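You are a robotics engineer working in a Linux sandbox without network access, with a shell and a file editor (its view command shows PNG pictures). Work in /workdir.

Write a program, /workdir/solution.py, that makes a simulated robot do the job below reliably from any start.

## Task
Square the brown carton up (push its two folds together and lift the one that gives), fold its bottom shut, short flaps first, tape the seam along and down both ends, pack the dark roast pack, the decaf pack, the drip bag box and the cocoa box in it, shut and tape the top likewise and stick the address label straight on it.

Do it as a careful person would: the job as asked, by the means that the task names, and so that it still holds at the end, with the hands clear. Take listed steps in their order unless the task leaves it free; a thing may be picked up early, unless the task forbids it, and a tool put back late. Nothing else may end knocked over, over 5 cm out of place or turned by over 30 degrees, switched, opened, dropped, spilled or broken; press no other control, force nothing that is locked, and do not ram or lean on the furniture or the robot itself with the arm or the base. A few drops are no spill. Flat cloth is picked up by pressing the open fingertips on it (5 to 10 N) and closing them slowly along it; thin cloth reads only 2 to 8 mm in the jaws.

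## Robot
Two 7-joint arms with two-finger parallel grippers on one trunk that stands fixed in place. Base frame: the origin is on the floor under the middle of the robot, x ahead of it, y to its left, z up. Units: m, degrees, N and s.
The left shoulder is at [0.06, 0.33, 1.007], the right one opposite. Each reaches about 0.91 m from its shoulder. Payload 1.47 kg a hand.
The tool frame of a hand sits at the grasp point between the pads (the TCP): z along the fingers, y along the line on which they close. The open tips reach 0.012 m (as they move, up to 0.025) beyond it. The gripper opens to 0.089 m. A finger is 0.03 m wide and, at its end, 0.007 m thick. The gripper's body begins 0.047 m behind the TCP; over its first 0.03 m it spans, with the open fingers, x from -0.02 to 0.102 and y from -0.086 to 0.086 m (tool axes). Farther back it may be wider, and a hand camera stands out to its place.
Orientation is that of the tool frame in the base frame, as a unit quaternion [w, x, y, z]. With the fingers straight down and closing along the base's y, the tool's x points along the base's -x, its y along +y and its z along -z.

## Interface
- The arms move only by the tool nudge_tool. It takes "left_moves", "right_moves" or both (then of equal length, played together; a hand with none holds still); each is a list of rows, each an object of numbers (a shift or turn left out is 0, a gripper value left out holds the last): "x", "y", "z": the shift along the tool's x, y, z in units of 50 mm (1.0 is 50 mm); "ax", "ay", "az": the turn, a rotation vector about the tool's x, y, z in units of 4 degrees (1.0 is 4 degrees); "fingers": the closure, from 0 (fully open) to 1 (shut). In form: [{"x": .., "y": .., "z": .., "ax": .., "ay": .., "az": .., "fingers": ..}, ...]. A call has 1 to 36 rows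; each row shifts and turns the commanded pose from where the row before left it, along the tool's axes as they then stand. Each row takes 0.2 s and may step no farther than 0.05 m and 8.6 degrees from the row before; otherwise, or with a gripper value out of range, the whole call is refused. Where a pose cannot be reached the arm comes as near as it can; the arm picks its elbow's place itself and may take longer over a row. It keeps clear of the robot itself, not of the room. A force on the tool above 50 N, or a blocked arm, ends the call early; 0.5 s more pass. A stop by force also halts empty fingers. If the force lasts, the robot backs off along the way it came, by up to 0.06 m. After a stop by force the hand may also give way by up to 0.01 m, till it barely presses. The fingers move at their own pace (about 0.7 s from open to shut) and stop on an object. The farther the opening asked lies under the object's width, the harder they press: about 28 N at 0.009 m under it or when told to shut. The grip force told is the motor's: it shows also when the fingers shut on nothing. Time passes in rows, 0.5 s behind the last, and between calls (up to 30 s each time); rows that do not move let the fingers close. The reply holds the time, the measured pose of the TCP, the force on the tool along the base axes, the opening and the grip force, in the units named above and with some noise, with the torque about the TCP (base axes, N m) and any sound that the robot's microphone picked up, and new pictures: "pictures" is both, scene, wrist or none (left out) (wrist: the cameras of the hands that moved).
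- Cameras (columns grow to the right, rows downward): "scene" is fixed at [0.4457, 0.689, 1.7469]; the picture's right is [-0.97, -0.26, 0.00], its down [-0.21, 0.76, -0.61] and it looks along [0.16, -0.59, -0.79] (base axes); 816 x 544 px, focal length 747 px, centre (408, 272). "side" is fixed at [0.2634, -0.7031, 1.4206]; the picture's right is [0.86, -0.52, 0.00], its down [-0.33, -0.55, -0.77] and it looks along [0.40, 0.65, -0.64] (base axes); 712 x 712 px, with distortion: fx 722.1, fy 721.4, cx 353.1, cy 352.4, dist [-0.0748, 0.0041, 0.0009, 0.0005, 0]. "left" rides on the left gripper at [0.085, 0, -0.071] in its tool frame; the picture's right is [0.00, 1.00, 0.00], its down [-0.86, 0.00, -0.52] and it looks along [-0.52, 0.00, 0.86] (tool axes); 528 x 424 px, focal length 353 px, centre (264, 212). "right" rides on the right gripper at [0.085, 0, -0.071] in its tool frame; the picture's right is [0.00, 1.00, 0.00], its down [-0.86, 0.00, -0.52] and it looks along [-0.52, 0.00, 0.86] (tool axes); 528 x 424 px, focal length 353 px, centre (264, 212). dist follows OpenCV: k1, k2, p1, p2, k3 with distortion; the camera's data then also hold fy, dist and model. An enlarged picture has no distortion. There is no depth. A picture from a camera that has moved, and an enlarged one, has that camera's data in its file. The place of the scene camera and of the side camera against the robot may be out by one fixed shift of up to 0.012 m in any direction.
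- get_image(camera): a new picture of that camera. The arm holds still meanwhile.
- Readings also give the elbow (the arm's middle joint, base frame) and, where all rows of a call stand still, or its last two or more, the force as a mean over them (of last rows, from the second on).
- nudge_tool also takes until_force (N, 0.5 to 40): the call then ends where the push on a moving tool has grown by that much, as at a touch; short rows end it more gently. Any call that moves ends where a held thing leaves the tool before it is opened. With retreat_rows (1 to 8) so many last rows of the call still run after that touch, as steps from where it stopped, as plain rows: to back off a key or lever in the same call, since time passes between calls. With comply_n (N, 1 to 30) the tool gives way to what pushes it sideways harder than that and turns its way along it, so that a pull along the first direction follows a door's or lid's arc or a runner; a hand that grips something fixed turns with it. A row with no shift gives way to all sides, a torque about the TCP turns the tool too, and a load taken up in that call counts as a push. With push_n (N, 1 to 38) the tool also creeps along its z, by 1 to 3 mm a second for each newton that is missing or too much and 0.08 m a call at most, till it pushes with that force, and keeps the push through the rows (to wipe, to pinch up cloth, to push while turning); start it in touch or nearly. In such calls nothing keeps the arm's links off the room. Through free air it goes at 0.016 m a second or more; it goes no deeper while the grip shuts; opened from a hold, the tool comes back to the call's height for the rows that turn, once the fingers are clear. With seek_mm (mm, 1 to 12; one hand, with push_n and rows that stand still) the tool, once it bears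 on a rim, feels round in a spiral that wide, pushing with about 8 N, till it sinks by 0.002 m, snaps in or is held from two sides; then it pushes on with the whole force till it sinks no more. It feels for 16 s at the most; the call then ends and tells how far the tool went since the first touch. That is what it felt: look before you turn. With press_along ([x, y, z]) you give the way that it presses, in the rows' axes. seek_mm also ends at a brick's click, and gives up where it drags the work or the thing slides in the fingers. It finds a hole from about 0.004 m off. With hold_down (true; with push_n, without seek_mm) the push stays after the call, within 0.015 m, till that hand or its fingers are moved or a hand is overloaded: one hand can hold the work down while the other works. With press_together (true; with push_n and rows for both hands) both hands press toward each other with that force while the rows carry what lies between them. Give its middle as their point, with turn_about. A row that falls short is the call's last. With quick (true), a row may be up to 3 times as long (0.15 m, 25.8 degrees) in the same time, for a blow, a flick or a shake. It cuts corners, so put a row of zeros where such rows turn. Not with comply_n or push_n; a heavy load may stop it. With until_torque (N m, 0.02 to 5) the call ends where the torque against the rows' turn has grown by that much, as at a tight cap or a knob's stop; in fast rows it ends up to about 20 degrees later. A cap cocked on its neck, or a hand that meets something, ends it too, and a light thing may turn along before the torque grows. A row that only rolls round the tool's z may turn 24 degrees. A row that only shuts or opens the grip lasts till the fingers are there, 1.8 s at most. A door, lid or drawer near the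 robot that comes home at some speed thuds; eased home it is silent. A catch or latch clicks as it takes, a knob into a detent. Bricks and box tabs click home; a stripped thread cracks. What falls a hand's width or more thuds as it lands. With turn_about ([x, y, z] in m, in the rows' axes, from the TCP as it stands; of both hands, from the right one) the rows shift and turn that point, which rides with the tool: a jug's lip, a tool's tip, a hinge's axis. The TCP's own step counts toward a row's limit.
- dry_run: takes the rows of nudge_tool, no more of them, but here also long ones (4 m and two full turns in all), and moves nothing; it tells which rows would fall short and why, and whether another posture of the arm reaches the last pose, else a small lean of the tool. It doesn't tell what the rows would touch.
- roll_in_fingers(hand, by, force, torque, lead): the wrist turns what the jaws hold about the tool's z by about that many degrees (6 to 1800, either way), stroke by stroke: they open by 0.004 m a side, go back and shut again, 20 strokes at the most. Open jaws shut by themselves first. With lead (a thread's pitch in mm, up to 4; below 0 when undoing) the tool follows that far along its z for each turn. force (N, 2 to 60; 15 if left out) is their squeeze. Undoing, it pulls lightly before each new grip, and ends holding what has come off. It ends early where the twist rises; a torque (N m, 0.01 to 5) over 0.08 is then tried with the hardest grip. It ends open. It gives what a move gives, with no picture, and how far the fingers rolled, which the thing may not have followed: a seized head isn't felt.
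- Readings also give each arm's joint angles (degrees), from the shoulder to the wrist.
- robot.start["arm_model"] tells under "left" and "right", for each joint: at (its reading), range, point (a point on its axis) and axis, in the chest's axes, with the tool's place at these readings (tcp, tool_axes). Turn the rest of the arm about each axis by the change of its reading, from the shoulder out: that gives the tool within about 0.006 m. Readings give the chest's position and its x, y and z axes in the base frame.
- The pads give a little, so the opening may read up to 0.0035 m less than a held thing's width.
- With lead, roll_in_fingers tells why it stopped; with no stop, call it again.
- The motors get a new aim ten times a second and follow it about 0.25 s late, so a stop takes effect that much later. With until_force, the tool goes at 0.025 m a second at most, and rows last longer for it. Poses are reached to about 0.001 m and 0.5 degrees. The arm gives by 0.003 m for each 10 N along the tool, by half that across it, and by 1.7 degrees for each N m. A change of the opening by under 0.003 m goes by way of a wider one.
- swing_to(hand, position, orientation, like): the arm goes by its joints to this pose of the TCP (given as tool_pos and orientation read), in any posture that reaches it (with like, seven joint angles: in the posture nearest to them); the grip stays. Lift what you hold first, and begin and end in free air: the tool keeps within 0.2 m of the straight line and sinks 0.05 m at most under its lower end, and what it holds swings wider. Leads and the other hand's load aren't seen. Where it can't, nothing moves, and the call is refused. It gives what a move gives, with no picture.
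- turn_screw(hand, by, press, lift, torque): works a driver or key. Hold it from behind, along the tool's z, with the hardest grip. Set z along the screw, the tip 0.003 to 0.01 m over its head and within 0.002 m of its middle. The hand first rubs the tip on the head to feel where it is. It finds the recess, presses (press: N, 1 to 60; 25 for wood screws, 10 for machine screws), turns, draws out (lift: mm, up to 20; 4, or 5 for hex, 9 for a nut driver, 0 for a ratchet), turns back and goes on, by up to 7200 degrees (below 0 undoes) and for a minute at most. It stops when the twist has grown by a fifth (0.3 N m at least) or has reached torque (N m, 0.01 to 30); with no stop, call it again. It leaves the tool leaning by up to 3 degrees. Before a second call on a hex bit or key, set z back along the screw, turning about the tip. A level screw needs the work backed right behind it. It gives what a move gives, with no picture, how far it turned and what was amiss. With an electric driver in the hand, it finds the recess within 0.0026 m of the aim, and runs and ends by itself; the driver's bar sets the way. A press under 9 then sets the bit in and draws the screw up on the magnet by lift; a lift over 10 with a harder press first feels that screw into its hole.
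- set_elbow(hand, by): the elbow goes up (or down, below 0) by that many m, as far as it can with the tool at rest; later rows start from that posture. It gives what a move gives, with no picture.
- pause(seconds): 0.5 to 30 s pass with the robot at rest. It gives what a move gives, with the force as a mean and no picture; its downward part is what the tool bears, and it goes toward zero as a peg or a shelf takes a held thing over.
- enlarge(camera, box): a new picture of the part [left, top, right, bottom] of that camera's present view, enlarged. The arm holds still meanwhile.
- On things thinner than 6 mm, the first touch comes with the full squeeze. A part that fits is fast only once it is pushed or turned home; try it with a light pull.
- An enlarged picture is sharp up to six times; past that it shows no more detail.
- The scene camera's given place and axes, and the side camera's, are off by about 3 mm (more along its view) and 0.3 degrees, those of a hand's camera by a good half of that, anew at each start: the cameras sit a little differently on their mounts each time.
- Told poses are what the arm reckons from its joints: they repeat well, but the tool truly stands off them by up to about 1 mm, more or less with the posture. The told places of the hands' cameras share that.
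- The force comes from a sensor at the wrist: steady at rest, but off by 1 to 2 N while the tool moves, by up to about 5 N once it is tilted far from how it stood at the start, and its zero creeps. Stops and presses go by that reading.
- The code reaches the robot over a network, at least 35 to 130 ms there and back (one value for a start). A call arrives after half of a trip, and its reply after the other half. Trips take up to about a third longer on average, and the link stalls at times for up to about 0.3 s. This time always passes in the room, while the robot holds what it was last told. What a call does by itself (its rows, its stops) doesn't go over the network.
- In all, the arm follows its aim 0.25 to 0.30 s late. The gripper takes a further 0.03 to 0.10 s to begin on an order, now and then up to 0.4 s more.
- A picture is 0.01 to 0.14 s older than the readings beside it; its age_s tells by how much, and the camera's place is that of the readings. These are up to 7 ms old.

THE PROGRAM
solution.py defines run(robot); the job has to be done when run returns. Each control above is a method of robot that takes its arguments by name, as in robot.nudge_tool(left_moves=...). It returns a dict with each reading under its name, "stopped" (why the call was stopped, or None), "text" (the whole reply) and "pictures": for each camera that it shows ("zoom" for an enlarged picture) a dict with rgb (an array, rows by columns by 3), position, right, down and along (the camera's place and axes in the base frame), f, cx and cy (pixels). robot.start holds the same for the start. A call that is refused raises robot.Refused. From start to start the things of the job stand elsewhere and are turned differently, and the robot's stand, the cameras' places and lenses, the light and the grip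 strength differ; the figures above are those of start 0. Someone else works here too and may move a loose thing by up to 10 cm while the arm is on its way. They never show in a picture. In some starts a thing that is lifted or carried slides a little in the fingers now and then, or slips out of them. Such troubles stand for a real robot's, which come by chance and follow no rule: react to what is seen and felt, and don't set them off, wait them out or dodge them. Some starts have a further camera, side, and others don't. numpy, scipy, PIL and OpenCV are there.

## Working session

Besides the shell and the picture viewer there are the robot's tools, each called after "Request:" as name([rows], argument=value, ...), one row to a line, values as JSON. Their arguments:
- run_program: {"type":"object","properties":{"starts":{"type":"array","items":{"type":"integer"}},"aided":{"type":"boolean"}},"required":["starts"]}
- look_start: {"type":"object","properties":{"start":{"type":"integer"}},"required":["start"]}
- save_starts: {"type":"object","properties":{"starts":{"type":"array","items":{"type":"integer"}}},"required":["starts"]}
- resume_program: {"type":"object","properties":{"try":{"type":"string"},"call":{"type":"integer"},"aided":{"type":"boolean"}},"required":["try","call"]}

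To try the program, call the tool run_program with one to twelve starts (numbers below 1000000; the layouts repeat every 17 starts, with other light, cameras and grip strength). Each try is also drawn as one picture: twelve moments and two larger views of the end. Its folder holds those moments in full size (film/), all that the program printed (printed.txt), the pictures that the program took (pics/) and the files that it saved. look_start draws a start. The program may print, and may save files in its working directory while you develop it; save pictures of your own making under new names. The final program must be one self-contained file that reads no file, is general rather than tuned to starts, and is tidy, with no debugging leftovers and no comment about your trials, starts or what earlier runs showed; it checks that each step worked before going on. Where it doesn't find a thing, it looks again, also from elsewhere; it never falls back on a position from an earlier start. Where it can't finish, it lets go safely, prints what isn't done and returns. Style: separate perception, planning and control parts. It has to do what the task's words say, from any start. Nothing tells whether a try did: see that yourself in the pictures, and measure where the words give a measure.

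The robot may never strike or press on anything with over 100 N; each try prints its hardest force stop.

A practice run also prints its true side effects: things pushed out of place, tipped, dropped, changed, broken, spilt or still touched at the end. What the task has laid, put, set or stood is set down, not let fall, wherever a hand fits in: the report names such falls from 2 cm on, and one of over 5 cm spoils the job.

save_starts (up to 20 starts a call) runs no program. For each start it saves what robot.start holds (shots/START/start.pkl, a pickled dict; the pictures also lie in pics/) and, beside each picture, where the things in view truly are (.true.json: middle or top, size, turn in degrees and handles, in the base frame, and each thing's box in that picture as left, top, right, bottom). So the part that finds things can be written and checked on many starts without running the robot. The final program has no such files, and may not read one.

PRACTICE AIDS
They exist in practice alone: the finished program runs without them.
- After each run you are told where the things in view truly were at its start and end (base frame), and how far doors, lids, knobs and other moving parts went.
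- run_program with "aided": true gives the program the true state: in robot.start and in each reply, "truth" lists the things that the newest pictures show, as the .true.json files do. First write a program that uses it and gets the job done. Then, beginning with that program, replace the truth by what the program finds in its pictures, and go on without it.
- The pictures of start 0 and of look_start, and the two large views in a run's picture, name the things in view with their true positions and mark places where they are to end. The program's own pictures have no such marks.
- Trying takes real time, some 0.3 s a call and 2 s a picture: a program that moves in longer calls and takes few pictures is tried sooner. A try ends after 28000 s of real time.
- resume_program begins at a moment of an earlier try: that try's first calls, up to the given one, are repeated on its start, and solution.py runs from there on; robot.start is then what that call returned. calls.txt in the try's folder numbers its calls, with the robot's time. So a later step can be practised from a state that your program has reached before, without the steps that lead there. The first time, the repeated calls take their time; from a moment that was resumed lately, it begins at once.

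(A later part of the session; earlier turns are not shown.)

Request:
run_program(starts=[7,18,19,22,26,33], aided=true)

```text
start 7: the program ran to its end; ended at 320 s after 160 calls; force stops 0; side effects: parcel is still touched; parcel back is still touched; picture: runs/062_start7/film.png
truly, at the start (base frame, m): brown carton middle [0.655, 0.1, 0.742], turned -90.0 degrees; dark roast pack middle [0.588, 0.28, 0.762], turned -95.0 degrees; brown carton inside top [0.605, 0.099, 0.838], turned -90.0 degrees; decaf pack middle [0.587, -0.27, 0.762], turned -26.0 degrees; drip bag box middle [0.876, 0.254, 0.76], turned -134.0 degrees; cocoa box middle [0.754, -0.317, 0.761], turned -1.0 degrees; address label middle [0.636, 0.43, 0.815], turned -94.0 degrees; brown carton back bottom flap middle [0.551, -0.091, 0.752], turned to 0.0 degrees (shut 90.0, open 0.0); brown carton right bottom flap middle [0.555, -0.106, 0.745], turned to -0.0 degrees (shut 90.0, open 0.0); brown carton back wall middle [0.655, -0.09, 0.752], turned to 178.0 degrees (shut 90.0, open 0.0); brown carton right wall middle [0.655, -0.106, 0.745], turned to 2.0 degrees (shut 90.0, open 0.0); brown carton front bottom flap middle [0.551, 0.099, 0.742], turned to 0.0 degrees (shut 90.0, open 0.0); brown carton left bottom flap middle [0.555, 0.114, 0.749], turned to 0.0 degrees (shut 90.0, open 0.0); brown carton left wall middle [0.654, 0.115, 0.749], turned to 2.0 degrees (shut 90.0, open 0.0); brown carton back top flap middle [0.759, -0.09, 0.752], turned to 0.0 degrees (shut 90.0, open 0.0); brown carton right top flap middle [0.755, -0.105, 0.745], turned to -0.0 degrees (shut 90.0, open 0.0)
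truly, at the end (base frame, m): brown carton middle [0.684, 0.036, 0.946], turned 140.0 degrees; dark roast pack middle [0.588, 0.28, 0.762], turned -95.0 degrees; brown carton inside top [0.615, -0.034, 0.992], turned 140.0 degrees; decaf pack middle [0.614, -0.297, 0.762], turned -26.0 degrees; drip bag box middle [0.876, 0.254, 0.76], turned -134.0 degrees; cocoa box middle [0.754, -0.317, 0.761], turned -1.0 degrees; address label middle [0.636, 0.43, 0.815], turned -94.0 degrees; brown carton back wall middle [0.554, -0.108, 0.94], turned to 91.9 degrees (shut 90.0, open 0.0); brown carton back top flap middle [0.567, -0.115, 0.837], turned to -0.5 degrees (shut 90.0, open 0.0); brown carton front top flap middle [0.696, 0.028, 0.843], turned to 1.4 degrees (shut 90.0, open 0.0); brown carton back bottom flap middle [0.579, -0.067, 0.996], turned to 90.1 degrees (shut 90.0, open 0.0); brown carton front bottom flap middle [0.646, 0.003, 1.0], turned to 90.1 degrees (shut 90.0, open 0.0); brown carton right bottom flap middle [0.564, 0.008, 0.985], turned to 89.9 degrees (shut 90.0, open 0.0); brown carton left bottom flap middle [0.662, -0.072, 1.003], turned to 89.9 degrees (shut 90.0, open 0.0); brown carton left wall middle [0.703, -0.108, 0.958], turned to 88.1 degrees (shut 90.0, open 0.0); brown carton right wall middle [0.535, 0.036, 0.927], turned to 88.1 degrees (shut 90.0, open 0.0)
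truly, parts that move: brown carton back bottom flap turns from 90 (shut) to 0 (open) degrees: 0 at the start, -1.5 to 90.3 on the way, 90.1 at the end; brown carton right bottom flap turns from 90 (shut) to 0 (open) degrees: -0 at the start, -0 to 99 on the way, 89.9 at the end; brown carton back wall turns from 90 (shut) to 0 (open) degrees: 178 at the start, 45 to 178 on the way, 91.9 at the end; brown carton right wall turns from 90 (shut) to 0 (open) degrees: 2 at the start, 2 to 135 on the way, 88.1 at the end; brown carton front bottom flap turns from 90 (shut) to 0 (open) degrees: 0 at the start, 0 to 90.2 on the way, 90.1 at the end; brown carton left bottom flap turns from 90 (shut) to 0 (open) degrees: 0 at the start, -0.2 to 98.1 on the way, 89.9 at the end; brown carton left wall turns from 90 (shut) to 0 (open) degrees: 2 at the start, 2 to 135 on the way, 88.1 at the end; brown carton back top flap turns from 90 (shut) to 0 (open) degrees: 0 at the start, -0.6 to 3.3 on the way, -0.5 at the end
TROUBLE in turning it over : a pose is out of reach call 157

start 18: the program ran to its end; ended at 325 s after 160 calls; force stops 0; side effects: parcel is still touched; parcel back is still touched; picture: runs/062_start18/film.png
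truly, at the start (base frame, m): brown carton middle [0.68, 0.035, 0.742], turned -90.0 degrees; dark roast pack middle [0.588, 0.385, 0.762], turned -69.0 degrees; brown carton inside top [0.63, 0.035, 0.838], turned -90.0 degrees; decaf pack middle [0.585, -0.332, 0.762], turned -2.0 degrees; drip bag box middle [0.543, 0.261, 0.76], turned -33.0 degrees; cocoa box middle [0.693, -0.322, 0.761], turned -1.0 degrees; address label middle [0.678, 0.335, 0.815], turned -90.0 degrees; brown carton back bottom flap middle [0.576, -0.155, 0.752], turned to 0.0 degrees (shut 90.0, open 0.0); brown carton right bottom flap middle [0.58, -0.17, 0.745], turned to -0.0 degrees (shut 90.0, open 0.0); brown carton left bottom flap middle [0.58, 0.05, 0.749], turned to 0.0 degrees (shut 90.0, open 0.0); brown carton front bottom flap middle [0.576, 0.035, 0.742], turned to 0.0 degrees (shut 90.0, open 0.0); brown carton back wall middle [0.68, -0.155, 0.752], turned to 178.0 degrees (shut 90.0, open 0.0); brown carton right wall middle [0.68, -0.17, 0.745], turned to 2.0 degrees (shut 90.0, open 0.0); brown carton left wall middle [0.68, 0.05, 0.749], turned to 2.0 degrees (shut 90.0, open 0.0); label feeder middle [0.706, 0.335, 0.777], turned -90.0 degrees
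truly, at the end (base frame, m): brown carton middle [0.682, 0.038, 0.938], turned 141.0 degrees; dark roast pack middle [0.588, 0.385, 0.762], turned -69.0 degrees; brown carton inside top [0.617, -0.035, 0.985], turned 141.0 degrees; decaf pack middle [0.585, -0.332, 0.762], turned -2.0 degrees; drip bag box middle [0.543, 0.261, 0.76], turned -33.0 degrees; cocoa box middle [0.758, -0.306, 0.761], turned -1.0 degrees; address label middle [0.678, 0.335, 0.815], turned -90.0 degrees; brown carton back wall middle [0.557, -0.11, 0.933], turned to 91.3 degrees (shut 90.0, open 0.0); brown carton back top flap middle [0.566, -0.114, 0.83], turned to 0.1 degrees (shut 90.0, open 0.0); brown carton front top flap middle [0.69, 0.033, 0.834], turned to 1.4 degrees (shut 90.0, open 0.0); brown carton back bottom flap middle [0.583, -0.07, 0.989], turned to 90.1 degrees (shut 90.0, open 0.0); brown carton front bottom flap middle [0.647, 0.003, 0.992], turned to 90.1 degrees (shut 90.0, open 0.0); brown carton right bottom flap middle [0.565, 0.006, 0.981], turned to 89.9 degrees (shut 90.0, open 0.0); brown carton left bottom flap middle [0.665, -0.073, 0.993], turned to 89.9 degrees (shut 90.0, open 0.0); brown carton right wall middle [0.533, 0.035, 0.925], turned to 88.7 degrees (shut 90.0, open 0.0); brown carton left wall middle [0.706, -0.106, 0.946], turned to 88.7 degrees (shut 90.0, open 0.0)
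truly, parts that move: brown carton back bottom flap turns from 90 (shut) to 0 (open) degrees: 0 at the start, 0 to 90.3 on the way, 90.1 at the end; brown carton right bottom flap turns from 90 (shut) to 0 (open) degrees: -0 at the start, -0 to 98.5 on the way, 89.9 at the end; brown carton left bottom flap turns from 90 (shut) to 0 (open) degrees: 0 at the start, -0.1 to 97.6 on the way, 89.9 at the end; brown carton front bottom flap turns from 90 (shut) to 0 (open) degrees: 0 at the start, 0 to 90.2 on the way, 90.1 at the end; brown carton back wall turns from 90 (shut) to 0 (open) degrees: 178 at the start, 45 to 178 on the way, 91.3 at the end; brown carton right wall turns from 90 (shut) to 0 (open) degrees: 2 at the start, 2 to 135 on the way, 88.7 at the end; brown carton left wall turns from 90 (shut) to 0 (open) degrees: 2 at the start, 2 to 135 on the way, 88.7 at the end; brown carton right top flap turns from 90 (shut) to 0 (open) degrees: -0 at the start, -0 to 0.2 on the way, 0.1 at the end
TROUBLE in turning it over : a pose is out of reach call 157

start 19: the program ran to its end; ended at 354 s after 173 calls; force stops 0; side effects: parcel is still touched; parcel back is still touched; picture: runs/062_start19/film.png
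truly, at the start (base frame, m): brown carton middle [0.68, -0.015, 0.742], turned -90.0 degrees; dark roast pack middle [0.54, 0.241, 0.762], turned -98.0 degrees; brown carton inside top [0.63, -0.015, 0.838], turned -90.0 degrees; decaf pack middle [0.585, -0.382, 0.762], turned -2.0 degrees; drip bag box middle [0.715, 0.162, 0.76], turned -3.0 degrees; cocoa box middle [0.741, -0.373, 0.761], turned -12.0 degrees; address label middle [0.678, 0.285, 0.815], turned -90.0 degrees; brown carton left bottom flap middle [0.58, 0.0, 0.749], turned to 0.0 degrees (shut 90.0, open 0.0); label feeder middle [0.706, 0.285, 0.777], turned -90.0 degrees; brown carton front bottom flap middle [0.576, -0.015, 0.742], turned to 0.0 degrees (shut 90.0, open 0.0); brown carton left wall middle [0.68, 0.0, 0.749], turned to 2.0 degrees (shut 90.0, open 0.0)
truly, at the end (base frame, m): brown carton middle [0.679, 0.044, 0.945], turned 141.0 degrees; dark roast pack middle [0.54, 0.241, 0.762], turned -98.0 degrees; brown carton inside top [0.612, -0.028, 0.992], turned 141.0 degrees; decaf pack middle [0.585, -0.382, 0.762], turned -2.0 degrees; drip bag box middle [0.738, 0.176, 0.76], turned -3.0 degrees; cocoa box middle [0.76, -0.355, 0.761], turned -12.0 degrees; address label middle [0.678, 0.285, 0.815], turned -90.0 degrees; brown carton back wall middle [0.555, -0.105, 0.94], turned to 90.8 degrees (shut 90.0, open 0.0); brown carton back top flap middle [0.568, -0.113, 0.837], turned to -0.5 degrees (shut 90.0, open 0.0); brown carton front top flap middle [0.691, 0.036, 0.842], turned to 1.5 degrees (shut 90.0, open 0.0); brown carton back bottom flap middle [0.579, -0.064, 0.996], turned to 90.1 degrees (shut 90.0, open 0.0); brown carton front bottom flap middle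 [0.642, 0.01, 0.999], turned to 90.1 degrees (shut 90.0, open 0.0); brown carton right bottom flap middle [0.561, 0.013, 0.985], turned to 89.9 degrees (shut 90.0, open 0.0); brown carton left bottom flap middle [0.66, -0.066, 1.003], turned to 89.9 degrees (shut 90.0, open 0.0); brown carton left wall middle [0.703, -0.101, 0.958], turned to 89.2 degrees (shut 90.0, open 0.0); brown carton right wall middle [0.531, 0.039, 0.927], turned to 89.2 degrees (shut 90.0, open 0.0)
truly, parts that move: brown carton left bottom flap turns from 90 (shut) to 0 (open) degrees: 0 at the start, -0.1 to 98.8 on the way, 89.9 at the end; brown carton front bottom flap turns from 90 (shut) to 0 (open) degrees: 0 at the start, 0 to 90.2 on the way, 90.1 at the end; brown carton left wall turns from 90 (shut) to 0 (open) degrees: 2 at the start, 2 to 135 on the way, 89.2 at the end; brown carton left top flap turns from 90 (shut) to 0 (open) degrees: 0 at the start, 0 to 0 on the way, 0 at the end; brown carton front top flap turns from 90 (shut) to 0 (open) degrees: 0 at the start, -1.2 to 5 on the way, 1.5 at the end; brown carton back wall turns from 90 (shut) to 0 (open) degrees: 178 at the start, 45 to 178 on the way, 90.8 at the end; brown carton back top flap turns from 90 (shut) to 0 (open) degrees: 0 at the start, -0.5 to 2.8 on the way, -0.5 at the end; brown carton right wall turns from 90 (shut) to 0 (open) degrees: 2 at the start, 2 to 135 on the way, 89.2 at the end
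TROUBLE in turning it over : a pose is out of reach call 170

start 22: the program ran to its end; ended at 322 s after 160 calls; force stops 0; side effects: parcel is still touched; parcel back is still touched; picture: runs/062_start22/film.png
truly, at the start (base frame, m): brown carton middle [0.641, -0.076, 0.742], turned -97.0 degrees; dark roast pack middle [0.542, 0.22, 0.762], turned -98.0 degrees; brown carton inside top [0.592, -0.071, 0.838], turned -97.0 degrees; decaf pack middle [0.588, -0.423, 0.762], turned -7.0 degrees; drip bag box middle [0.798, 0.073, 0.76], turned 0.0 degrees; cocoa box middle [0.696, -0.443, 0.761], turned -1.0 degrees; address label middle [0.68, 0.266, 0.815], turned -86.0 degrees; brown carton back bottom flap middle [0.516, -0.253, 0.752], turned to 0.0 degrees (shut 90.0, open 0.0); brown carton right bottom flap middle [0.518, -0.269, 0.745], turned to -0.0 degrees (shut 90.0, open 0.0); brown carton front bottom flap middle [0.538, -0.065, 0.742], turned to 0.0 degrees (shut 90.0, open 0.0); brown carton left bottom flap middle [0.543, -0.05, 0.749], turned to 0.0 degrees (shut 90.0, open 0.0); brown carton back wall middle [0.619, -0.265, 0.752], turned to 178.0 degrees (shut 90.0, open 0.0); brown carton right wall middle [0.617, -0.28, 0.745], turned to 2.0 degrees (shut 90.0, open 0.0); brown carton left wall middle [0.643, -0.061, 0.749], turned to 2.0 degrees (shut 90.0, open 0.0); brown carton back top flap middle [0.722, -0.277, 0.752], turned to 0.0 degrees (shut 90.0, open 0.0); brown carton right top flap middle [0.717, -0.292, 0.745], turned to -0.0 degrees (shut 90.0, open 0.0)
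truly, at the end (base frame, m): brown carton middle [0.676, 0.023, 0.953], turned 141.0 degrees; dark roast pack middle [0.542, 0.22, 0.762], turned -98.0 degrees; brown carton inside top [0.609, -0.049, 0.998], turned 141.0 degrees; decaf pack middle [0.578, -0.459, 0.762], turned -7.0 degrees; drip bag box middle [0.798, 0.073, 0.76], turned 0.0 degrees; cocoa box middle [0.696, -0.443, 0.761], turned -1.0 degrees; address label middle [0.68, 0.266, 0.815], turned -86.0 degrees; brown carton back wall middle [0.554, -0.127, 0.945], turned to 90.9 degrees (shut 90.0, open 0.0); brown carton back top flap middle [0.569, -0.134, 0.842], turned to -0.8 degrees (shut 90.0, open 0.0); brown carton front top flap middle [0.691, 0.015, 0.851], turned to 1.5 degrees (shut 90.0, open 0.0); brown carton back bottom flap middle [0.576, -0.086, 1.002], turned to 90.1 degrees (shut 90.0, open 0.0); brown carton front bottom flap middle [0.638, -0.011, 1.006], turned to 90.1 degrees (shut 90.0, open 0.0); brown carton left bottom flap middle [0.657, -0.087, 1.01], turned to 89.9 degrees (shut 90.0, open 0.0); brown carton left wall middle [0.701, -0.121, 0.967], turned to 89.1 degrees (shut 90.0, open 0.0); brown carton right top flap middle [0.544, 0.011, 0.833], turned to 0.1 degrees (shut 90.0, open 0.0); brown carton left top flap middle [0.716, -0.128, 0.868], turned to 0.0 degrees (shut 90.0, open 0.0)
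truly, parts that move: brown carton back bottom flap turns from 90 (shut) to 0 (open) degrees: 0 at the start, 0 to 90.3 on the way, 90.1 at the end; brown carton right bottom flap turns from 90 (shut) to 0 (open) degrees: -0 at the start, -0 to 98.5 on the way, 89.9 at the end; brown carton front bottom flap turns from 90 (shut) to 0 (open) degrees: 0 at the start, 0 to 90.2 on the way, 90.1 at the end; brown carton left bottom flap turns from 90 (shut) to 0 (open) degrees: 0 at the start, -0.1 to 97.6 on the way, 89.9 at the end; brown carton back wall turns from 90 (shut) to 0 (open) degrees: 178 at the start, 45.5 to 178 on the way, 90.9 at the end; brown carton right wall turns from 90 (shut) to 0 (open) degrees: 2 at the start, 2 to 134.5 on the way, 89.1 at the end; brown carton left wall turns from 90 (shut) to 0 (open) degrees: 2 at the start, 2 to 134.5 on the way, 89.1 at the end; brown carton back top flap turns from 90 (shut) to 0 (open) degrees: 0 at the start, -0.8 to 2.8 on the way, -0.8 at the end
TROUBLE in turning it over : a pose is out of reach call 157

start 26: the program ran to its end; ended at 102 s after 50 calls; force stops 0; side effects: none; picture: runs/062_start26/film.png
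truly, at the start (base frame, m): brown carton middle [0.68, 0.035, 0.742], turned -90.0 degrees; dark roast pack middle [0.563, 0.354, 0.762], turned 164.0 degrees; brown carton inside top [0.63, 0.035, 0.838], turned -90.0 degrees; decaf pack middle [0.585, -0.332, 0.762], turned -2.0 degrees; drip bag box middle [0.644, 0.202, 0.76], turned -113.0 degrees; cocoa box middle [0.727, -0.314, 0.761], turned -87.0 degrees; address label middle [0.678, 0.335, 0.815], turned -90.0 degrees; brown carton left bottom flap middle [0.58, 0.05, 0.749], turned to 0.0 degrees (shut 90.0, open 0.0); label feeder middle [0.706, 0.335, 0.777], turned -90.0 degrees; brown carton front bottom flap middle [0.576, 0.035, 0.742], turned to 0.0 degrees (shut 90.0, open 0.0); brown carton left wall middle [0.68, 0.05, 0.749], turned to 2.0 degrees (shut 90.0, open 0.0); brown carton back bottom flap middle [0.576, -0.155, 0.752], turned to 0.0 degrees (shut 90.0, open 0.0); brown carton right bottom flap middle [0.58, -0.17, 0.745], turned to -0.0 degrees (shut 90.0, open 0.0)
truly, at the end (base frame, m): brown carton middle [0.679, 0.153, 0.852], turned 90.0 degrees; dark roast pack middle [0.563, 0.354, 0.762], turned 164.0 degrees; brown carton inside top [0.629, 0.058, 0.836], turned 90.0 degrees; decaf pack middle [0.585, -0.332, 0.762], turned -2.0 degrees; drip bag box middle [0.606, 0.223, 0.76], turned -112.0 degrees; cocoa box middle [0.754, -0.315, 0.761], turned -87.0 degrees; address label middle [0.678, 0.335, 0.815], turned -90.0 degrees; brown carton left bottom flap middle [0.578, 0.038, 0.962], turned to 0.0 degrees (shut 90.0, open 0.0); brown carton front bottom flap middle [0.575, 0.153, 0.852], turned to 0.0 degrees (shut 90.0, open 0.0); brown carton left wall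 middle [0.678, 0.037, 0.962], turned to 99.7 degrees (shut 90.0, open 0.0); brown carton back bottom flap middle [0.574, -0.04, 0.852], turned to -0.0 degrees (shut 90.0, open 0.0); brown carton left top flap middle [0.778, 0.037, 0.962], turned to 0.0 degrees (shut 90.0, open 0.0); brown carton back wall middle [0.678, -0.041, 0.852], turned to 80.3 degrees (shut 90.0, open 0.0)
truly, parts that move: brown carton left bottom flap turns from 90 (shut) to 0 (open) degrees: 0 at the start, 0 to 0 on the way, 0 at the end; brown carton front bottom flap turns from 90 (shut) to 0 (open) degrees: 0 at the start, 0 to 0 on the way, 0 at the end; brown carton left wall turns from 90 (shut) to 0 (open) degrees: 2 at the start, 2 to 135 on the way, 99.7 at the end; brown carton back bottom flap turns from 90 (shut) to 0 (open) degrees: 0 at the start, 0 to 0 on the way, -0 at the end; brown carton right bottom flap turns from 90 (shut) to 0 (open) degrees: -0 at the start, -0 to 0.1 on the way, 0.1 at the end; brown carton left top flap turns from 90 (shut) to 0 (open) degrees: 0 at the start, 0 to 0 on the way, 0 at the end; brown carton front top flap turns from 90 (shut) to 0 (open) degrees: 0 at the start, 0 to 0 on the way, 0 at the end; brown carton back wall turns from 90 (shut) to 0 (open) degrees: 178 at the start, 45 to 178 on the way, 80.3 at the end
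TROUBLE in squaring the carton up : the carton is not square call 47

start 33: the program ran to its end; ended at 360 s after 170 calls; force stops 0; side effects: parcel is still touched; parcel back is still touched; picture: runs/062_start33/film.png
truly, at the start (base frame, m): brown carton middle [0.678, -0.035, 0.742], turned -94.0 degrees; dark roast pack middle [0.615, 0.31, 0.762], turned -143.0 degrees; brown carton inside top [0.629, -0.032, 0.838], turned -94.0 degrees; decaf pack middle [0.641, -0.402, 0.762], turned -14.0 degrees; drip bag box middle [0.726, 0.149, 0.76], turned 110.0 degrees; cocoa box middle [0.858, -0.315, 0.761], turned -26.0 degrees; address label middle [0.729, 0.314, 0.815], turned -97.0 degrees; brown carton back bottom flap middle [0.562, -0.217, 0.752], turned to 0.0 degrees (shut 90.0, open 0.0); brown carton back wall middle [0.665, -0.224, 0.752], turned to 178.0 degrees (shut 90.0, open 0.0); brown carton back top flap middle [0.769, -0.232, 0.752], turned to 0.0 degrees (shut 90.0, open 0.0); brown carton front bottom flap middle [0.575, -0.028, 0.742], turned to 0.0 degrees (shut 90.0, open 0.0); brown carton left bottom flap middle [0.58, -0.013, 0.749], turned to 0.0 degrees (shut 90.0, open 0.0); red tape gun middle [0.828, -0.527, 0.769], turned 1.0 degrees; brown carton left wall middle [0.679, -0.02, 0.749], turned to 2.0 degrees (shut 90.0, open 0.0); brown carton front top flap middle [0.782, -0.042, 0.742], turned to 0.0 degrees (shut 90.0, open 0.0); brown carton left top flap middle [0.779, -0.027, 0.749], turned to 0.0 degrees (shut 90.0, open 0.0)
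truly, at the end (base frame, m): brown carton middle [0.679, 0.041, 0.953], turned 142.0 degrees; dark roast pack middle [0.615, 0.31, 0.762], turned -143.0 degrees; brown carton inside top [0.612, -0.031, 0.998], turned 142.0 degrees; decaf pack middle [0.617, -0.416, 0.762], turned -14.0 degrees; drip bag box middle [0.749, 0.136, 0.76], turned 110.0 degrees; cocoa box middle [0.858, -0.315, 0.761], turned -26.0 degrees; address label middle [0.729, 0.314, 0.815], turned -97.0 degrees; brown carton back wall middle [0.557, -0.109, 0.945], turned to 91.2 degrees (shut 90.0, open 0.0); brown carton back top flap middle [0.572, -0.117, 0.843], turned to -0.9 degrees (shut 90.0, open 0.0); brown carton front top flap middle [0.694, 0.033, 0.85], turned to 1.4 degrees (shut 90.0, open 0.0); brown carton back bottom flap middle [0.578, -0.067, 1.002], turned to 90.1 degrees (shut 90.0, open 0.0); brown carton front bottom flap middle [0.641, 0.008, 1.006], turned to 90.1 degrees (shut 90.0, open 0.0); brown carton left bottom flap middle [0.66, -0.068, 1.01], turned to 89.9 degrees (shut 90.0, open 0.0); brown carton right wall middle [0.531, 0.035, 0.931], turned to 88.8 degrees (shut 90.0, open 0.0); brown carton left wall middle [0.704, -0.102, 0.967], turned to 88.8 degrees (shut 90.0, open 0.0); brown carton right top flap middle [0.546, 0.028, 0.832], turned to 0.0 degrees (shut 90.0, open 0.0)
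truly, parts that move: brown carton back bottom flap turns from 90 (shut) to 0 (open) degrees: 0 at the start, 0 to 90.3 on the way, 90.1 at the end; brown carton back wall turns from 90 (shut) to 0 (open) degrees: 178 at the start, 45.3 to 178 on the way, 91.2 at the end; brown carton back top flap turns from 90 (shut) to 0 (open) degrees: 0 at the start, -0.9 to 2.6 on the way, -0.9 at the end; brown carton front bottom flap turns from 90 (shut) to 0 (open) degrees: 0 at the start, 0 to 90.2 on the way, 90.1 at the end; brown carton left bottom flap turns from 90 (shut) to 0 (open) degrees: 0 at the start, -0.2 to 97.7 on the way, 89.9 at the end; brown carton left wall turns from 90 (shut) to 0 (open) degrees: 2 at the start, 2 to 134.7 on the way, 88.8 at the end; brown carton front top flap turns from 90 (shut) to 0 (open) degrees: 0 at the start, -0.5 to 5.2 on the way, 1.4 at the end; brown carton left top flap turns from 90 (shut) to 0 (open) degrees: 0 at the start, 0 to 0 on the way, 0 at the end
TROUBLE in turning it over : a pose is out of reach call 167
```

```bash
cd /workdir; for s in 7 18 19 22 26 33; do echo == $s; grep -h 'fit err\|squeeze\|early' runs/062_start$s/log.txt | cut -c1-110 | sed 's/ dev .*//' | tr -s ' ' | paste -sd'|' ; done; tail -12 runs/062_start7/log.txt | cut -c1-330
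```

```text
== 7
 # squeeze 20.8| # squeeze 16.9| fit err TUBE [-0.0 -1.6 2.2] -0.2 skew 7.2/7.7 [-0 4 2 -8] sup 0.84| fit err BOTTOM_OPEN [2.0 -0.6 0.0] 0.2 skew -5.4/-5.3 [-0 1 1 -1] sup 0.96| fit err BOTTOM_FOLDED [0.8 -0.5 0.0] 0.1 skew -2.9/-1.7 [50 54 85 85] sup 0.90| # early -0.0| fit err BOTTOM_SHUT [1.4 -0.8 0.0] -0.5 skew -2.5/-1.9 [89 88 90 90] sup 0.88| fit err BOTTOM_SHUT [1.1 -0.9 0.0] -0.5 skew -2.7/-1.9 [89 88 90 90] sup 0.88
== 18
 # squeeze 21.8| # squeeze 17.7| fit err TUBE [-0.0 1.6 2.7] 0.3 skew 7.7/7.8 [1 1 2 0] sup 0.87| fit err BOTTOM_OPEN [-2.6 1.1 0.0] 0.3 skew -0.7/-0.6 [0 1 -1 1] sup 0.93| fit err BOTTOM_FOLDED [-2.8 1.0 0.0] 0.4 skew -1.2/-1.3 [50 54 84 84] sup 0.94| # early 0.4| fit err BOTTOM_SHUT [-2.6 1.3 0.0] -0.3 skew -1.5/-1.3 [90 91 90 90] sup 0.93| fit err BOTTOM_SHUT [-2.3 1.1 0.0] -0.4 skew -1.4/-1.3 [89 89 90 90] sup 0.92
== 19
 # squeeze 20.8| # squeeze 16.9| fit err TUBE [-0.0 -0.5 1.6] 0.0 skew 7.8/7.8 [5 3 5 6] sup 0.79| fit err BOTTOM_OPEN [2.2 2.5 0.0] 0.9 skew -0.1/0.5 [2 -0 1 0] sup 0.92| fit err BOTTOM_FOLDED [0.5 0.9 0.0] -0.3 skew -0.6/-0.9 [51 54 75 72] sup 0.82| # early -1.8| fit err BOTTOM_SHUT [1.0 0.4 0.0] 0.4 skew -2.0/-0.8 [91 89 90 90] sup 0.88| fit err BOTTOM_SHUT [1.1 0.2 0.0] 0.3 skew -1.3/-0.8 [91 90 90 90] sup 0.88
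== 22
 # squeeze 22.7| # squeeze 18.1| fit err TUBE [-0.0 -2.6 0.7] -0.5 skew 5.5/4.9 [1 -1 0 -6] sup 0.92| fit err BOTTOM_OPEN [1.3 -0.6 0.0] 0.3 skew -0.6/-0.2 [-0 -1 0 1] sup 0.93| fit err BOTTOM_FOLDED [-0.1 -1.7 0.0] 0.6 skew -1.0/-1.0 [50 52 84 84] sup 0.88| # early 2.5| fit err BOTTOM_SHUT [-0.0 -1.7 0.0] -0.5 skew -1.3/-0.9 [89 87 90 90] sup 0.91| fit err BOTTOM_SHUT [0.2 -1.6 0.0] -0.5 skew -1.2/-0.9 [89 88 90 90] sup 0.89
== 26
 # squeeze 20.5| # squeeze 16.7| fit err TUBE [-0.0 -2.1 3.2] -0.2 skew 9.7/9.7 [5 2 4 4] sup 0.83
== 33
 # squeeze 20.8| # squeeze 16.7| fit err TUBE [-0.0 -0.6 0.0] -0.2 skew 6.6/6.4 [3 -1 4 -2] sup 0.88| fit err BOTTOM_OPEN [-0.2 0.2 0.0] 0.3 skew 0.1/0.3 [0 -0 0 2] sup 0.97| fit err BOTTOM_FOLDED [-0.9 0.2 0.0] 0.3 skew -1.2/-1.1 [50 54 73 50] sup 0.91| # early 4.1| fit err BOTTOM_SHUT [-0.8 -0.0 0.0] 0.5 skew -1.7/-1.2 [87 91 90 90] sup 0.93| fit err BOTTOM_SHUT [0.1 -0.1 0.0] 0.6 skew -0.5/-1.2 [90 89 90 90] sup 0.94
153 t315.2/449  
154 t316.7/451 l[707 54 880] F[0.2 0.1 -0.2] w0 q[158 -66 -125 69 10 57 -5] | r[550 -130 872] F[1.0 -0.4 -0.1] w89 q[168 -54 -166 131 -52 -84 -175] 
155 t317.5/452 l[705 52 879] F[1.6 2.1 -0.7] w0 q[158 -66 -125 70 10 56 -5] | r[553 -127 872] F[-0.9 -2.7 0.4] w89 q[168 -54 -166 130 -52 -83 -175] 
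       C[689 30 892] y140 t90 kb=90 fb=90 lb=90 rb=90 rw=88
156 t318.4/453 l[706 54 880] F[6.6 6.3 -0.9] w0 q[158 -66 -125 70 10 56 -4] | r[555 -126 872] F[-5.3 -6.9 1.6] w89 q[168 -54 -166 130 -52 -83 -175] 
       C[690 32 892] y140 t90 kb=90 fb=90 lb=90 rb=90 rw=88
157 t320.0/457 l[702 57 934] F[6.6 5.9 -1.6] w0 q[156 -61 -123 71 11 59 -1] | r[551 -123 921] F[-5.3 -6.3 -0.2] w89 q[175 -44 -172 134 -49 -84 -175] !! row 5 (row 5: joint 1, 7 at its end (1 is at the shoulder); short by 0.004 m and 2.0 degrees)
       C[684 36 946] y139 t92 kb=90 fb=90 lb=90 rb=90 rw=88
TROUBLE in turning it over : a pose is out of reach call 157
158 t320.0/458 pic scene turning it over C[684 36 946] y139 t92 kb=90 fb=90 lb=90 rb=90 rw=88
159 t320.0/459 pic left turning it over C[684 36 946] y139 t92 kb=90 fb=90 lb=90 rb=90 rw=88
160 t320.0/460 pic right turning it over C[684 36 946] y140 t92 kb=90 fb=90 lb=90 rb=90 rw=88
```

```bash
cd /workdir; cat runs/062_start26/log.txt | sed 's/ q\[[^]]*\]//g' | sed -n '45,100p' | cut -c1-170
```

```text
32 t46.1/50 l[681 168 826] F[0.0 0.5 -0.3] w0 | r[680 -287 833] F[0.2 -0.2 -0.4] w0 
33 t47.2/52  
34 t48.2/53 l[680 167 780] F[-0.5 0.4 0.0] w0 | r[680 -285 788] F[-0.1 0.1 -0.2] w0 
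35 t49.4/54 l[680 166 766] F[0.1 0.4 0.2] w0 | r[679 -285 773] F[-0.3 -0.1 0.2] w0 
36 t53.2/58 l[684 153 766] F[-0.7 20.7 2.9] w0 | r[682 -273 774] F[0.0 -20.9 0.7] w0 
       C[683 35 742] y-90 t0 
      # squeeze 20.5 dev [2.2 18.9 -5.0] [-1.4 0.0 1.3] tq [-0.42 -0.01 -0.02] el [0.30 -0.32 1.19]
37 t55.8/64 l[683 151 803] F[0.6 17.2 1.4] w0 | r[681 -273 773] F[0.0 -16.6 -0.9] w0 
       C[683 35 760] y-90 t10 rw=11
      # squeeze 16.7 dev [1.8 14.7 -3.3] [-1.2 0.1 1.1] tq [-0.37 0.01 -0.02] el [0.30 -0.32 1.19]
38 t63.4/75 l[680 62 979] F[-1.0 2.4 4.0] w0 | r[680 -145 767] F[0.2 -3.0 -1.2] w0 
       C[680 60 853] y90 t98 rw=98
39 t66.6/81 r[680 -284 987] F[0.3 -0.1 0.0] w0 
       C[680 59 853] y90 t98 rw=98
40 t70.5/85 l[682 -50 916] F[0.3 2.4 12.7] w0 
       C[679 12 840] y90 t145 rw=135
41 t89.0/105  
       C[679 11 841] y90 t145 rw=135
42 t93.8/112 l[680 263 1012] F[0.2 0.2 -1.4] w0 
       C[679 151 852] y90 t101 rw=135
43 t96.6/115 l[450 300 1080] F[0.0 0.4 0.7] w0 | r[453 -300 1082] F[-0.3 -0.2 -0.2] w0 
       C[679 153 852] y90 t100 rw=135
44 t98.8/118 l[450 300 1080] F[0.8 0.0 0.9] w0 
   > carton TUBE
45 t101.8/120 l[425 197 1154] F[0.1 1.2 -0.1] w89 | r[424 -256 1154] F[-0.1 -0.3 -0.5] w89 
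46 t101.8/121 pic left carton TUBE C[679 153 852] y90 t100 rw=135
47 t101.8/122 pic right carton TUBE C[679 153 852] y90 t100 rw=135
   fit err TUBE [-0.0 -2.1 3.2] -0.2 skew 9.7/9.7 [5 2 4 4] sup 0.83
   < [676 54 854] -0.2 skew 9.7
TROUBLE in squaring the carton up : the carton is not square call 47
48 t101.8/123 pic scene squaring the carton up C[679 153 852] y90 t100 rw=135
49 t101.8/124 pic left squaring the carton up C[679 153 852] y90 t100 rw=135
50 t101.8/125 pic right squaring the carton up C[679 153 852] y90 t100 rw=135
```

```bash
cd /workdir; grep -v '^       C\|#' runs/062_start7/log.txt | sed 's/ F\[[^]]*\]//g; s/ C\[.*//; s/\.[0-9]\/[0-9]*//; s/; the commanded.*//' | awk 'NR>=38' | cut -c1-175
```

```text
32 t80 r[449 -300 1080] w0 q[1 -33 3 135 0 58 4] 
   > carton TUBE
33 t83 l[422 198 1153] w88 q[15 -52 -4 152 47 36 -61] | r[423 -257 1154] w89 q[31 -60 -27 152 17 36 -48] 
34 t83 pic left carton TUBE
35 t83 pic right carton TUBE
   fit err TUBE [-0.0 -1.6 2.2] -0.2 skew 7.7 [-0 4 2 -8] sup 0.84
   < [653 42 854] 0.8 skew 7.2
=== STEP 2 standing it bottom-up call 35
36 t87 l[646 184 888] w0 q[11 37 -20 94 70 80 -39] | r[665 -88 878] w89 q[144 -71 -126 86 46 60 -22] 
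37 t88  
38 t90 l[646 166 886] w0 q[12 37 -19 94 71 79 -38] | r[665 -72 879] w89 q[146 -71 -125 86 46 59 -22] 
39 t91 l[647 163 886] w0 q[13 37 -19 94 71 79 -38] | r[666 -69 880] w89 q[146 -71 -125 86 46 58 -22] 
40 t92 l[648 162 887] w0 q[13 37 -19 94 71 78 -37] | r[667 -68 879] w89 q[146 -71 -124 86 46 58 -22] 
41 t93 l[648 163 887] w0 q[13 36 -19 94 71 78 -37] | r[667 -68 879] w89 q[146 -71 -124 86 46 58 -22] 
42 t101 l[714 39 944] w0 q[16 52 -14 60 69 82 -19] | r[560 -137 933] w90 q[115 -31 -110 141 126 50 17] 
43 t102 l[714 38 904] w0 q[16 55 -13 61 70 79 -22] | r[560 -137 892] w90 q[121 -40 -118 140 124 51 10] 
44 t104 l[714 38 893] w0 q[16 55 -13 61 70 79 -23] | r[561 -137 881] w90 q[123 -42 -120 139 123 52 8] 
45 t105 l[718 41 887] w0 q[14 58 -12 58 70 80 -22] | r[554 -144 881] w89 q[121 -41 -121 140 122 53 9] 
46 t107 l[699 132 967] w0 q[10 46 -17 66 68 90 -24] | r[530 -171 980] w89 q[83 -19 -83 150 122 55 30] 
47 t113 l[450 299 1079] w0 q[21 -34 -12 135 -12 59 14] | r[450 -303 1081] w89 q[38 -37 -25 134 -22 62 22] 
48 t114 r[450 -300 1080] w89 q[1 -33 3 135 0 58 4] 
=== STEP 3 folding its bottom shut call 48
   > carton BOTTOM_OPEN
49 t116 l[418 190 1192] w89 q[51 -59 -29 145 -2 36 -27] | r[420 -270 1191] w89 q[31 -57 -28 142 18 47 -51] 
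50 t116 pic left carton BOTTOM_OPEN
51 t116 pic right carton BOTTOM_OPEN
   fit err BOTTOM_OPEN [2.0 -0.6 0.0] 0.2 skew -5-5.3 [-0 1 1 -1] sup 0.96
   < [618 -47 891] -40.8 skew -5.4
52 t120 r[476 -136 1102] w0 q[2 -18 16 119 17 63 54] 
53 t122 r[532 22 1092] w0 q[9 7 28 95 2 59 77] 
54 t123  
55 t125 r[532 24 1066] w0 q[9 7 28 99 1 55 77] 
56 t126 r[532 25 1062] w0 q[9 7 28 100 2 53 77] 
57 t131 r[604 -30 956] w0 q[12 28 22 84 -9 65 75] 
58 t133 r[584 -18 1083] w0 q[10 16 24 83 -2 68 73] 
59 t134 r[701 -122 1090] w0 q[1 29 20 65 1 70 58] 
60 t135  
61 t136 r[700 -122 1069] w0 q[1 28 20 70 2 66 57] 
62 t137 r[700 -122 1063] w0 q[-1 28 23 72 -0 64 58] 
63 t142 r[636 -58 959] w0 q[10 32 20 78 -9 67 71] 
64 t144 r[652 -77 1084] w0 q[6 25 21 70 -3 73 65] 
65 t146 r[480 -206 1098] w0 q[-5 -32 8 139 49 49 18] 
66 t150 l[633 -24 1078] w89 q[35 31 -7 60 7 75 77] 
67 t153 l[636 -25 955] w90 q[35 47 -7 50 6 82 78] 
68 t154 r[534 -144 1038] w0 q[0 -16 15 135 57 33 15] 
69 t156 r[562 -113 1034] w0 q[1 -8 18 130 55 28 18] 
70 t159 r[582 -89 969] w0 q[4 3 21 127 67 18 5] 
71 t162 l[634 -23 1082] w89 q[35 32 -7 59 7 76 78] 
72 t164 l[700 111 1096] w0 q[0 38 8 55 40 84 3] 
73 t165 l[672 80 1037] w0 q[5 30 6 76 44 72 -4] 
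74 t167 l[645 51 1034] w0 q[7 25 7 84 45 67 -4] 
75 t170 l[618 16 969] w0 q[10 25 9 95 49 56 -10] 
76 t173  
77 t176 l[686 95 1066] w0 q[3 33 6 67 42 77 -1] | r[520 -160 1063] w0 q[-1 -21 13 136 53 38 17] 
78 t179 l[450 300 1080] w0 q[-0 -33 4 135 1 58 3] | r[451 -299 1081] w0 q[-12 -34 13 134 8 59 -2] 
=== STEP 4 taping its bottom call 78
   > carton BOTTOM_FOLDED
79 t181 l[419 182 1191] w89 q[34 -52 -17 145 22 37 -44] | r[418 -276 1191] w89 q[20 -53 -22 141 30 52 -61] 
80 t181 pic left carton BOTTOM_FOLDED
81 t181 pic right carton BOTTOM_FOLDED
   fit err BOTTOM_FOLDED [0.8 -0.5 0.0] 0.1 skew -2-1.7 [50 54 85 85] sup 0.90
   < [619 -45 891] -41.9 skew -2.9
   > gun
82 t183 r[620 -416 1045] w89 q[-8 -4 -0 122 -0 29 0] 
83 t183 pic right gun
84 t185 r[635 -452 846] w55 q[-11 30 -2 97 1 53 -11] 
85 t186  
86 t186 pic right taping its bottom
87 t188 r[635 -452 775] w55 q[-11 36 -1 99 1 44 -11] 
88 t189 r[634 -451 775] w22 q[-11 36 -2 99 1 44 -11] 
89 t193 r[584 -450 975] w22 q[-11 13 -2 100 0 68 -11] 
90 t197 r[440 -269 1200] w22 q[-22 -6 -9 120 76 117 63] 
91 t201 l[428 -58 1100] w0 q[94 -13 -65 133 100 61 -44] 
92 t202  
93 t209 r[441 -120 1201] w22 q[-12 -16 4 130 88 97 66] 
94 t210 r[441 -117 1201] w22 q[-11 -16 4 130 88 97 66] 
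95 t211 r[440 -164 1200] w22 q[-14 -14 -0 129 84 103 65] 
96 t215 l[448 299 1120] w66 q[39 -39 -31 128 -7 65 -30] | r[678 -105 1253] w22 q[-4 2 17 104 110 38 65] 
97 t217 r[678 -105 1254] w22 q[-3 2 16 103 109 37 -6] 
98 t220 r[678 -105 1254] w22 q[-3 2 16 103 110 38 65] 
99 t222 r[833 -246 1161] w22 q[-14 35 13 73 97 51 102] 
100 t223 r[833 -244 1162] w22 q[-32 41 45 74 79 38 103] 
101 t225 r[833 -243 1161] w22 q[-47 63 83 78 30 18 122] 
102 t227 r[861 -269 956] w22 q[-43 82 77 72 35 23 126] 
103 t230 l[576 -7 1042] w66 q[52 10 -22 102 12 44 -17] 
104 t231  
105 t233 l[578 -6 970] w69 q[50 13 -19 110 16 33 -21] 
106 t235 r[850 -259 957] w22 q[-45 82 78 77 37 20 124] 
107 t236 r[848 -258 957] w22 q[-46 82 79 78 37 20 124] 
108 t236 r[846 -255 957] w22 q[-46 82 79 78 37 19 123] 
109 t237 r[843 -253 957] w22 q[-46 84 80 80 35 18 124] 
110 t238 r[842 -253 957] w22 q[-47 84 81 80 35 17 124] 
111 t239 r[840 -254 957] w22 q[-47 84 81 81 35 17 123] !! rip
112 t240 r[840 -254 976] w22 q[-48 81 81 82 36 16 124] 
113 t241 r[840 -254 998] w22 q[-48 79 81 82 36 16 126] !! rip
114 t243 r[745 -165 1137] w22 q[-55 70 97 106 25 -4 96] !! rip
115 t245 r[701 -126 1146] w22 q[-56 70 100 116 22 -14 91] !! rip
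116 t246 r[697 -121 1146] w22 q[-56 70 101 117 22 -15 91] !! rip
117 t247 l[576 -5 975] w66 q[50 12 -19 110 15 34 -20] !! stopped in row 4 (left hand): the held thing left the tool
118 t249 l[575 -6 997] w66 q[50 11 -20 108 13 38 -19] 
119 t251 l[645 46 972] w0 q[25 29 -16 88 57 67 -14] 
120 t252 l[646 47 969] w0 q[25 29 -15 88 58 66 -15] 
121 t254 r[655 -84 1147] w22 q[-54 71 103 124 22 -25 91] !! rip
122 t256 r[606 -40 1147] w22 q[-50 71 106 131 22 -36 92] !! rip, rip
123 t258 r[565 -3 1147] w22 q[-44 70 106 134 22 -45 94] !! rip
124 t260 r[436 113 1085] w23 q[-14 48 84 139 13 -71 76] 
125 t262 r[425 122 1068] w23 q[-10 48 80 139 12 -73 72] 
126 t263 r[416 131 1049] w23 q[-4 48 74 139 10 -76 69] !! rip
127 t264 r[404 142 1017] w23 q[4 50 66 137 8 -81 62] 
128 t265 r[404 142 1002] w23 q[5 52 64 137 6 -82 62] !! rip
129 t266 r[404 141 987] w23 q[7 54 62 136 4 -84 62] 
130 t268 r[461 91 1067] w23 q[-20 55 84 141 7 -69 85] !! snap
131 t270 r[487 67 1183] w22 q[-34 56 109 134 28 -55 94] 
132 t271 l[645 46 999] w0 q[24 28 -15 86 56 69 -11] 
133 t274 l[450 299 1080] w0 q[22 -34 -13 135 -13 60 15] 
134 t278 r[834 -245 1164] w22 q[-45 58 77 76 42 22 115] 
135 t279 r[833 -245 1165] w22 q[-24 37 30 73 88 45 102] !! row 1
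136 t285 r[585 -449 974] w22 q[-30 14 19 99 -5 68 -8] 
137 t287 r[634 -450 914] w22 q[-29 26 20 92 -10 63 -4] 
138 t290 r[636 -450 776] w22 q[-26 37 17 99 -14 44 -2] 
139 t292 r[635 -450 775] w55 q[-26 38 16 99 -14 45 -2] 
140 t294 r[636 -450 924] w55 q[-27 26 18 91 -8 64 -5] 
141 t296 r[450 -299 1078] w55 q[-23 -36 22 135 16 60 -9] 
   > carton BOTTOM_SHUT
142 t299 l[421 185 1192] w89 q[50 -58 -28 146 -3 35 -25] | r[420 -274 1191] w89 q[8 -49 -15 140 40 56 -68] 
143 t299 pic left carton BOTTOM_SHUT
144 t299 pic right carton BOTTOM_SHUT
   fit err BOTTOM_SHUT [1.4 -0.8 0.0] -0.5 skew -2-1.9 [89 88 90 90] sup 0.88
   < [624 -45 891] -40.5 skew -2.5
145 t302 l[447 176 1084] w89 q[64 -61 -52 156 -3 20 -47] | r[657 -318 1089] w89 q[12 30 -46 88 86 105 -116] 
146 t302 pic left taping its bottom
147 t302 pic right taping its bottom
148 t306 l[451 300 1081] w89 q[21 -33 -12 134 -12 60 14] | r[450 -300 1081] w89 q[3 -33 2 135 -1 58 5] 
=== STEP 5 turning it over call 148
   > carton BOTTOM_SHUT
149 t308 l[419 185 1192] w89 q[49 -59 -27 147 -3 34 -24] | r[419 -274 1191] w89 q[32 -58 -29 143 16 46 -49] 
150 t308 pic left carton BOTTOM_SHUT
151 t308 pic right carton BOTTOM_SHUT
   fit err BOTTOM_SHUT [1.1 -0.9 0.0] -0.5 skew -2-1.9 [89 88 90 90] sup 0.88
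   < [623 -44 891] -40.5 skew -2.7
152 t314 l[719 68 880] w0 q[159 -68 -126 64 10 61 -5] | r[538 -143 870] w89 q[168 -54 -168 133 -54 -86 -175] 
153 t315  
154 t316 l[707 54 880] w0 q[158 -66 -125 69 10 57 -5] | r[550 -130 872] w89 q[168 -54 -166 131 -52 -84 -175] 
155 t317 l[705 52 879] w0 q[158 -66 -125 70 10 56 -5] | r[553 -127 872] w89 q[168 -54 -166 130 -52 -83 -175] 
156 t318 l[706 54 880] w0 q[158 -66 -125 70 10 56 -4] | r[555 -126 872] w89 q[168 -54 -166 130 -52 -83 -175] 
157 t320 l[702 57 934] w0 q[156 -61 -123 71 11 59 -1] | r[551 -123 921] w89 q[175 -44 -172 134 -49 -84 -175] !! row 5 (row 5: joint 1, 7 at its end (1 is at the shoulder); sho
TROUBLE in turning it over : a pose is out of reach call 157
158 t320 pic scene turning it over
159 t320 pic left turning it over
160 t320 pic right turning it over
```

```bash
cd /workdir; for r in 038 046; do echo == $r; ls runs/${r}_start7/ | head -5; grep -h 'q\[' runs/${r}_start7/printed.txt | sed 's/ F\[[^]]*\]//g; s/ C\[.*//; s/\.[0-9]\/[0-9]*//; s/; the commanded.*//' | head -24 | cut -c1-150; done; for s in 18 19 22 33; do grep -A4 'STEP 2' runs/062_start$s/log.txt | sed -n 2p | sed 's/ F\[[^]]*\]//g'; done; cat dev/k.py
```

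```text
== 038
calls.txt
film
film.png
pics
printed.txt
1 t71 l[644 132 887] w0 q[8 35 -8 95 68 72 -36] | r[660 -138 879] w89 q[1 54 -10 85 92 99 -48] 
2 t73 l[647 112 887] w0 q[10 35 -8 94 69 70 -34] | r[663 -119 878] w89 q[3 54 -9 85 93 97 -48] 
3 t74 l[647 112 932] w0 q[10 31 -8 94 66 72 -30] | r[662 -119 925] w89 q[3 48 -9 88 92 96 -30] 
4 t76 l[644 111 957] w0 q[10 29 -8 94 66 73 -27] | r[660 -119 948] w89 q[4 44 -10 90 93 96 -9] 
5 t77 l[639 111 959] w0 q[10 28 -8 95 66 72 -28] | r[655 -119 948] w89 q[3 43 -9 91 92 96 11] 
6 t78 l[633 111 938] w0 q[10 28 -8 98 67 71 -31] | r[647 -119 926] w90 q[3 45 -8 92 92 96 28] 
7 t80 l[662 105 905] w0 q[11 36 -9 90 68 71 -31] | r[630 -123 895] w90 q[4 44 -10 100 94 94 37] 
8 t82 l[686 77 905] w0 q[12 42 -8 81 68 72 -27] | r[601 -140 894] w90 q[4 32 -9 121 106 86 28] 
9 t83 l[706 49 905] w0 q[12 50 -6 68 65 75 -23] | r[572 -142 893] w90 q[6 22 -6 138 124 80 18] 
10 t84 l[718 30 904] w0 q[12 57 -6 56 63 78 -20] | r[550 -131 893] w90 q[10 16 -2 147 143 76 10] 
== 046
calls.txt
film
film.png
pics
printed.txt
2 t269 l[726 68 880] w0 q[-1 60 14 56 48 73 -19] | r[536 -137 871] w89 q[5 20 -1 147 136 80 9] 
3 t271 l[713 54 879] w0 q[-0 57 14 62 49 70 -20] | r[550 -123 871] w89 q[6 22 0 144 138 80 9] 
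4 t271 l[711 52 878] w0 q[-0 56 14 64 49 69 -21] | r[552 -121 871] w89 q[6 22 1 144 138 79 9] 
5 t272 l[711 54 879] w0 q[-0 55 14 65 49 68 -21] | r[554 -120 871] w89 q[6 22 1 143 138 79 9] 
6 t280 l[694 57 853] w0 q[-1 53 15 72 50 65 -25] | r[540 -119 843] w90 q[19 28 -12 144 141 87 -165] 
7 t281 l[695 56 843] w0 q[-1 55 15 71 50 64 -25] | r[542 -120 833] w90 q[19 30 -13 144 141 89 -170] 
8 t282 l[695 56 827] w0 q[-1 56 15 71 50 64 -26] | r[542 -120 818] w90 q[19 33 -12 142 141 90 -172] 
9 t284 l[699 59 826] w0 q[-1 58 15 68 50 66 -26] | r[535 -127 818] w89 q[19 33 -13 144 140 92 -172] 
10 t286 l[679 148 904] w0 q[-10 45 14 77 49 75 -27] | r[512 -153 918] w89 q[18 8 -17 154 133 79 -165] 
11 t289 l[449 298 1079] w0 q[-12 -34 14 135 8 59 -2] | r[450 -301 1079] w89 q[-25 -37 23 135 17 60 -10] 
13 t292 l[607 101 1111] w0 q[12 12 -6 92 53 75 -96] 
15 t295 l[450 301 1080] w0 q[-9 -34 11 135 7 58 -1] 
37 t91.7/110 l[704 133 885] w0 q[28 56 -47 75 93 95 -32] | r[686 -138 878] w89 q[10 61 -25 78 104 107 -29] 
48 t114.2/142 l[712 135 886] w0 q[27 57 -46 73 92 94 -31] | r[684 -138 879] w89 q[13 59 -28 82 107 107 -30] 
36 t88.5/114 l[672 21 885] w0 q[37 49 -38 83 90 80 -30] | r[629 -251 879] w89 q[7 54 -34 95 100 116 -39] 
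47 t110.1/134 l[709 68 886] w0 q[32 56 -43 73 93 87 -28] | r[675 -204 877] w89 q[14 62 -39 84 112 117 -30] 
import pickle
for f in ('a_geom','c_plan'): exec(open(f'/workdir/src/{f}.py').read())
Rot=Rotation
exec(open('/workdir/dev/kin.py').read())
np.set_printoptions(precision=3,suppress=True,linewidth=200)
S=pickle.load(open('/workdir/shots/7/start.pkl','rb'))
K={h:Kin(S['arm_model'][h],np.array(S['chest position'])) for h in HANDS}
def near(h,pose,like):
    k=K[h]; like=np.radians(like); q,e=k.ik(*pose,like,200)
    for _ in range(60):
        pp,RR,P,A=k.chain(q); J=np.vstack([np.cross(A,pp-P).T,0.3*A.T]); n=np.linalg.svd(J)[2][-1]
        q,e=k.ik(*pose,q-n*np.clip(n@(q-like)*0.5,-.2,.2))
    return np.degrees(q),e
def follow(h,q,path,show=True):
    k=K[h]; q=np.radians(q); p0,R0=k.chain(q)[:2]; out=[]
    for p,R in path:
        w=Rot.from_matrix(R0.T@R).as_rotvec(); n=int(max(np.linalg.norm(p-p0)/0.01,np.linalg.norm(w)/0.04))+1; worst=0
        for t in np.linspace(0,1,n+1)[1:]:
            q,e=k.ik(p0+t*(p-p0),R0@Rot.from_rotvec(t*w).as_matrix(),q); worst=max(worst,e)
        p0,R0=p,R; out.append(np.degrees(q))
        if show: print(np.round(p,3),np.round(np.degrees(q)).astype(int),'el',k.chain(q)[2][3],'ERR %.3f'%worst if worst>1e-3 else '')
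    return out
def swing(h,q0,q1):
    for t in np.linspace(0,1,7):
        p,R=K[h].chain(np.radians(np.add(q0,t*np.subtract(q1,q0))))[:2]; print('  sw',p,'z',R[:,2],'x',R[:,0])
```

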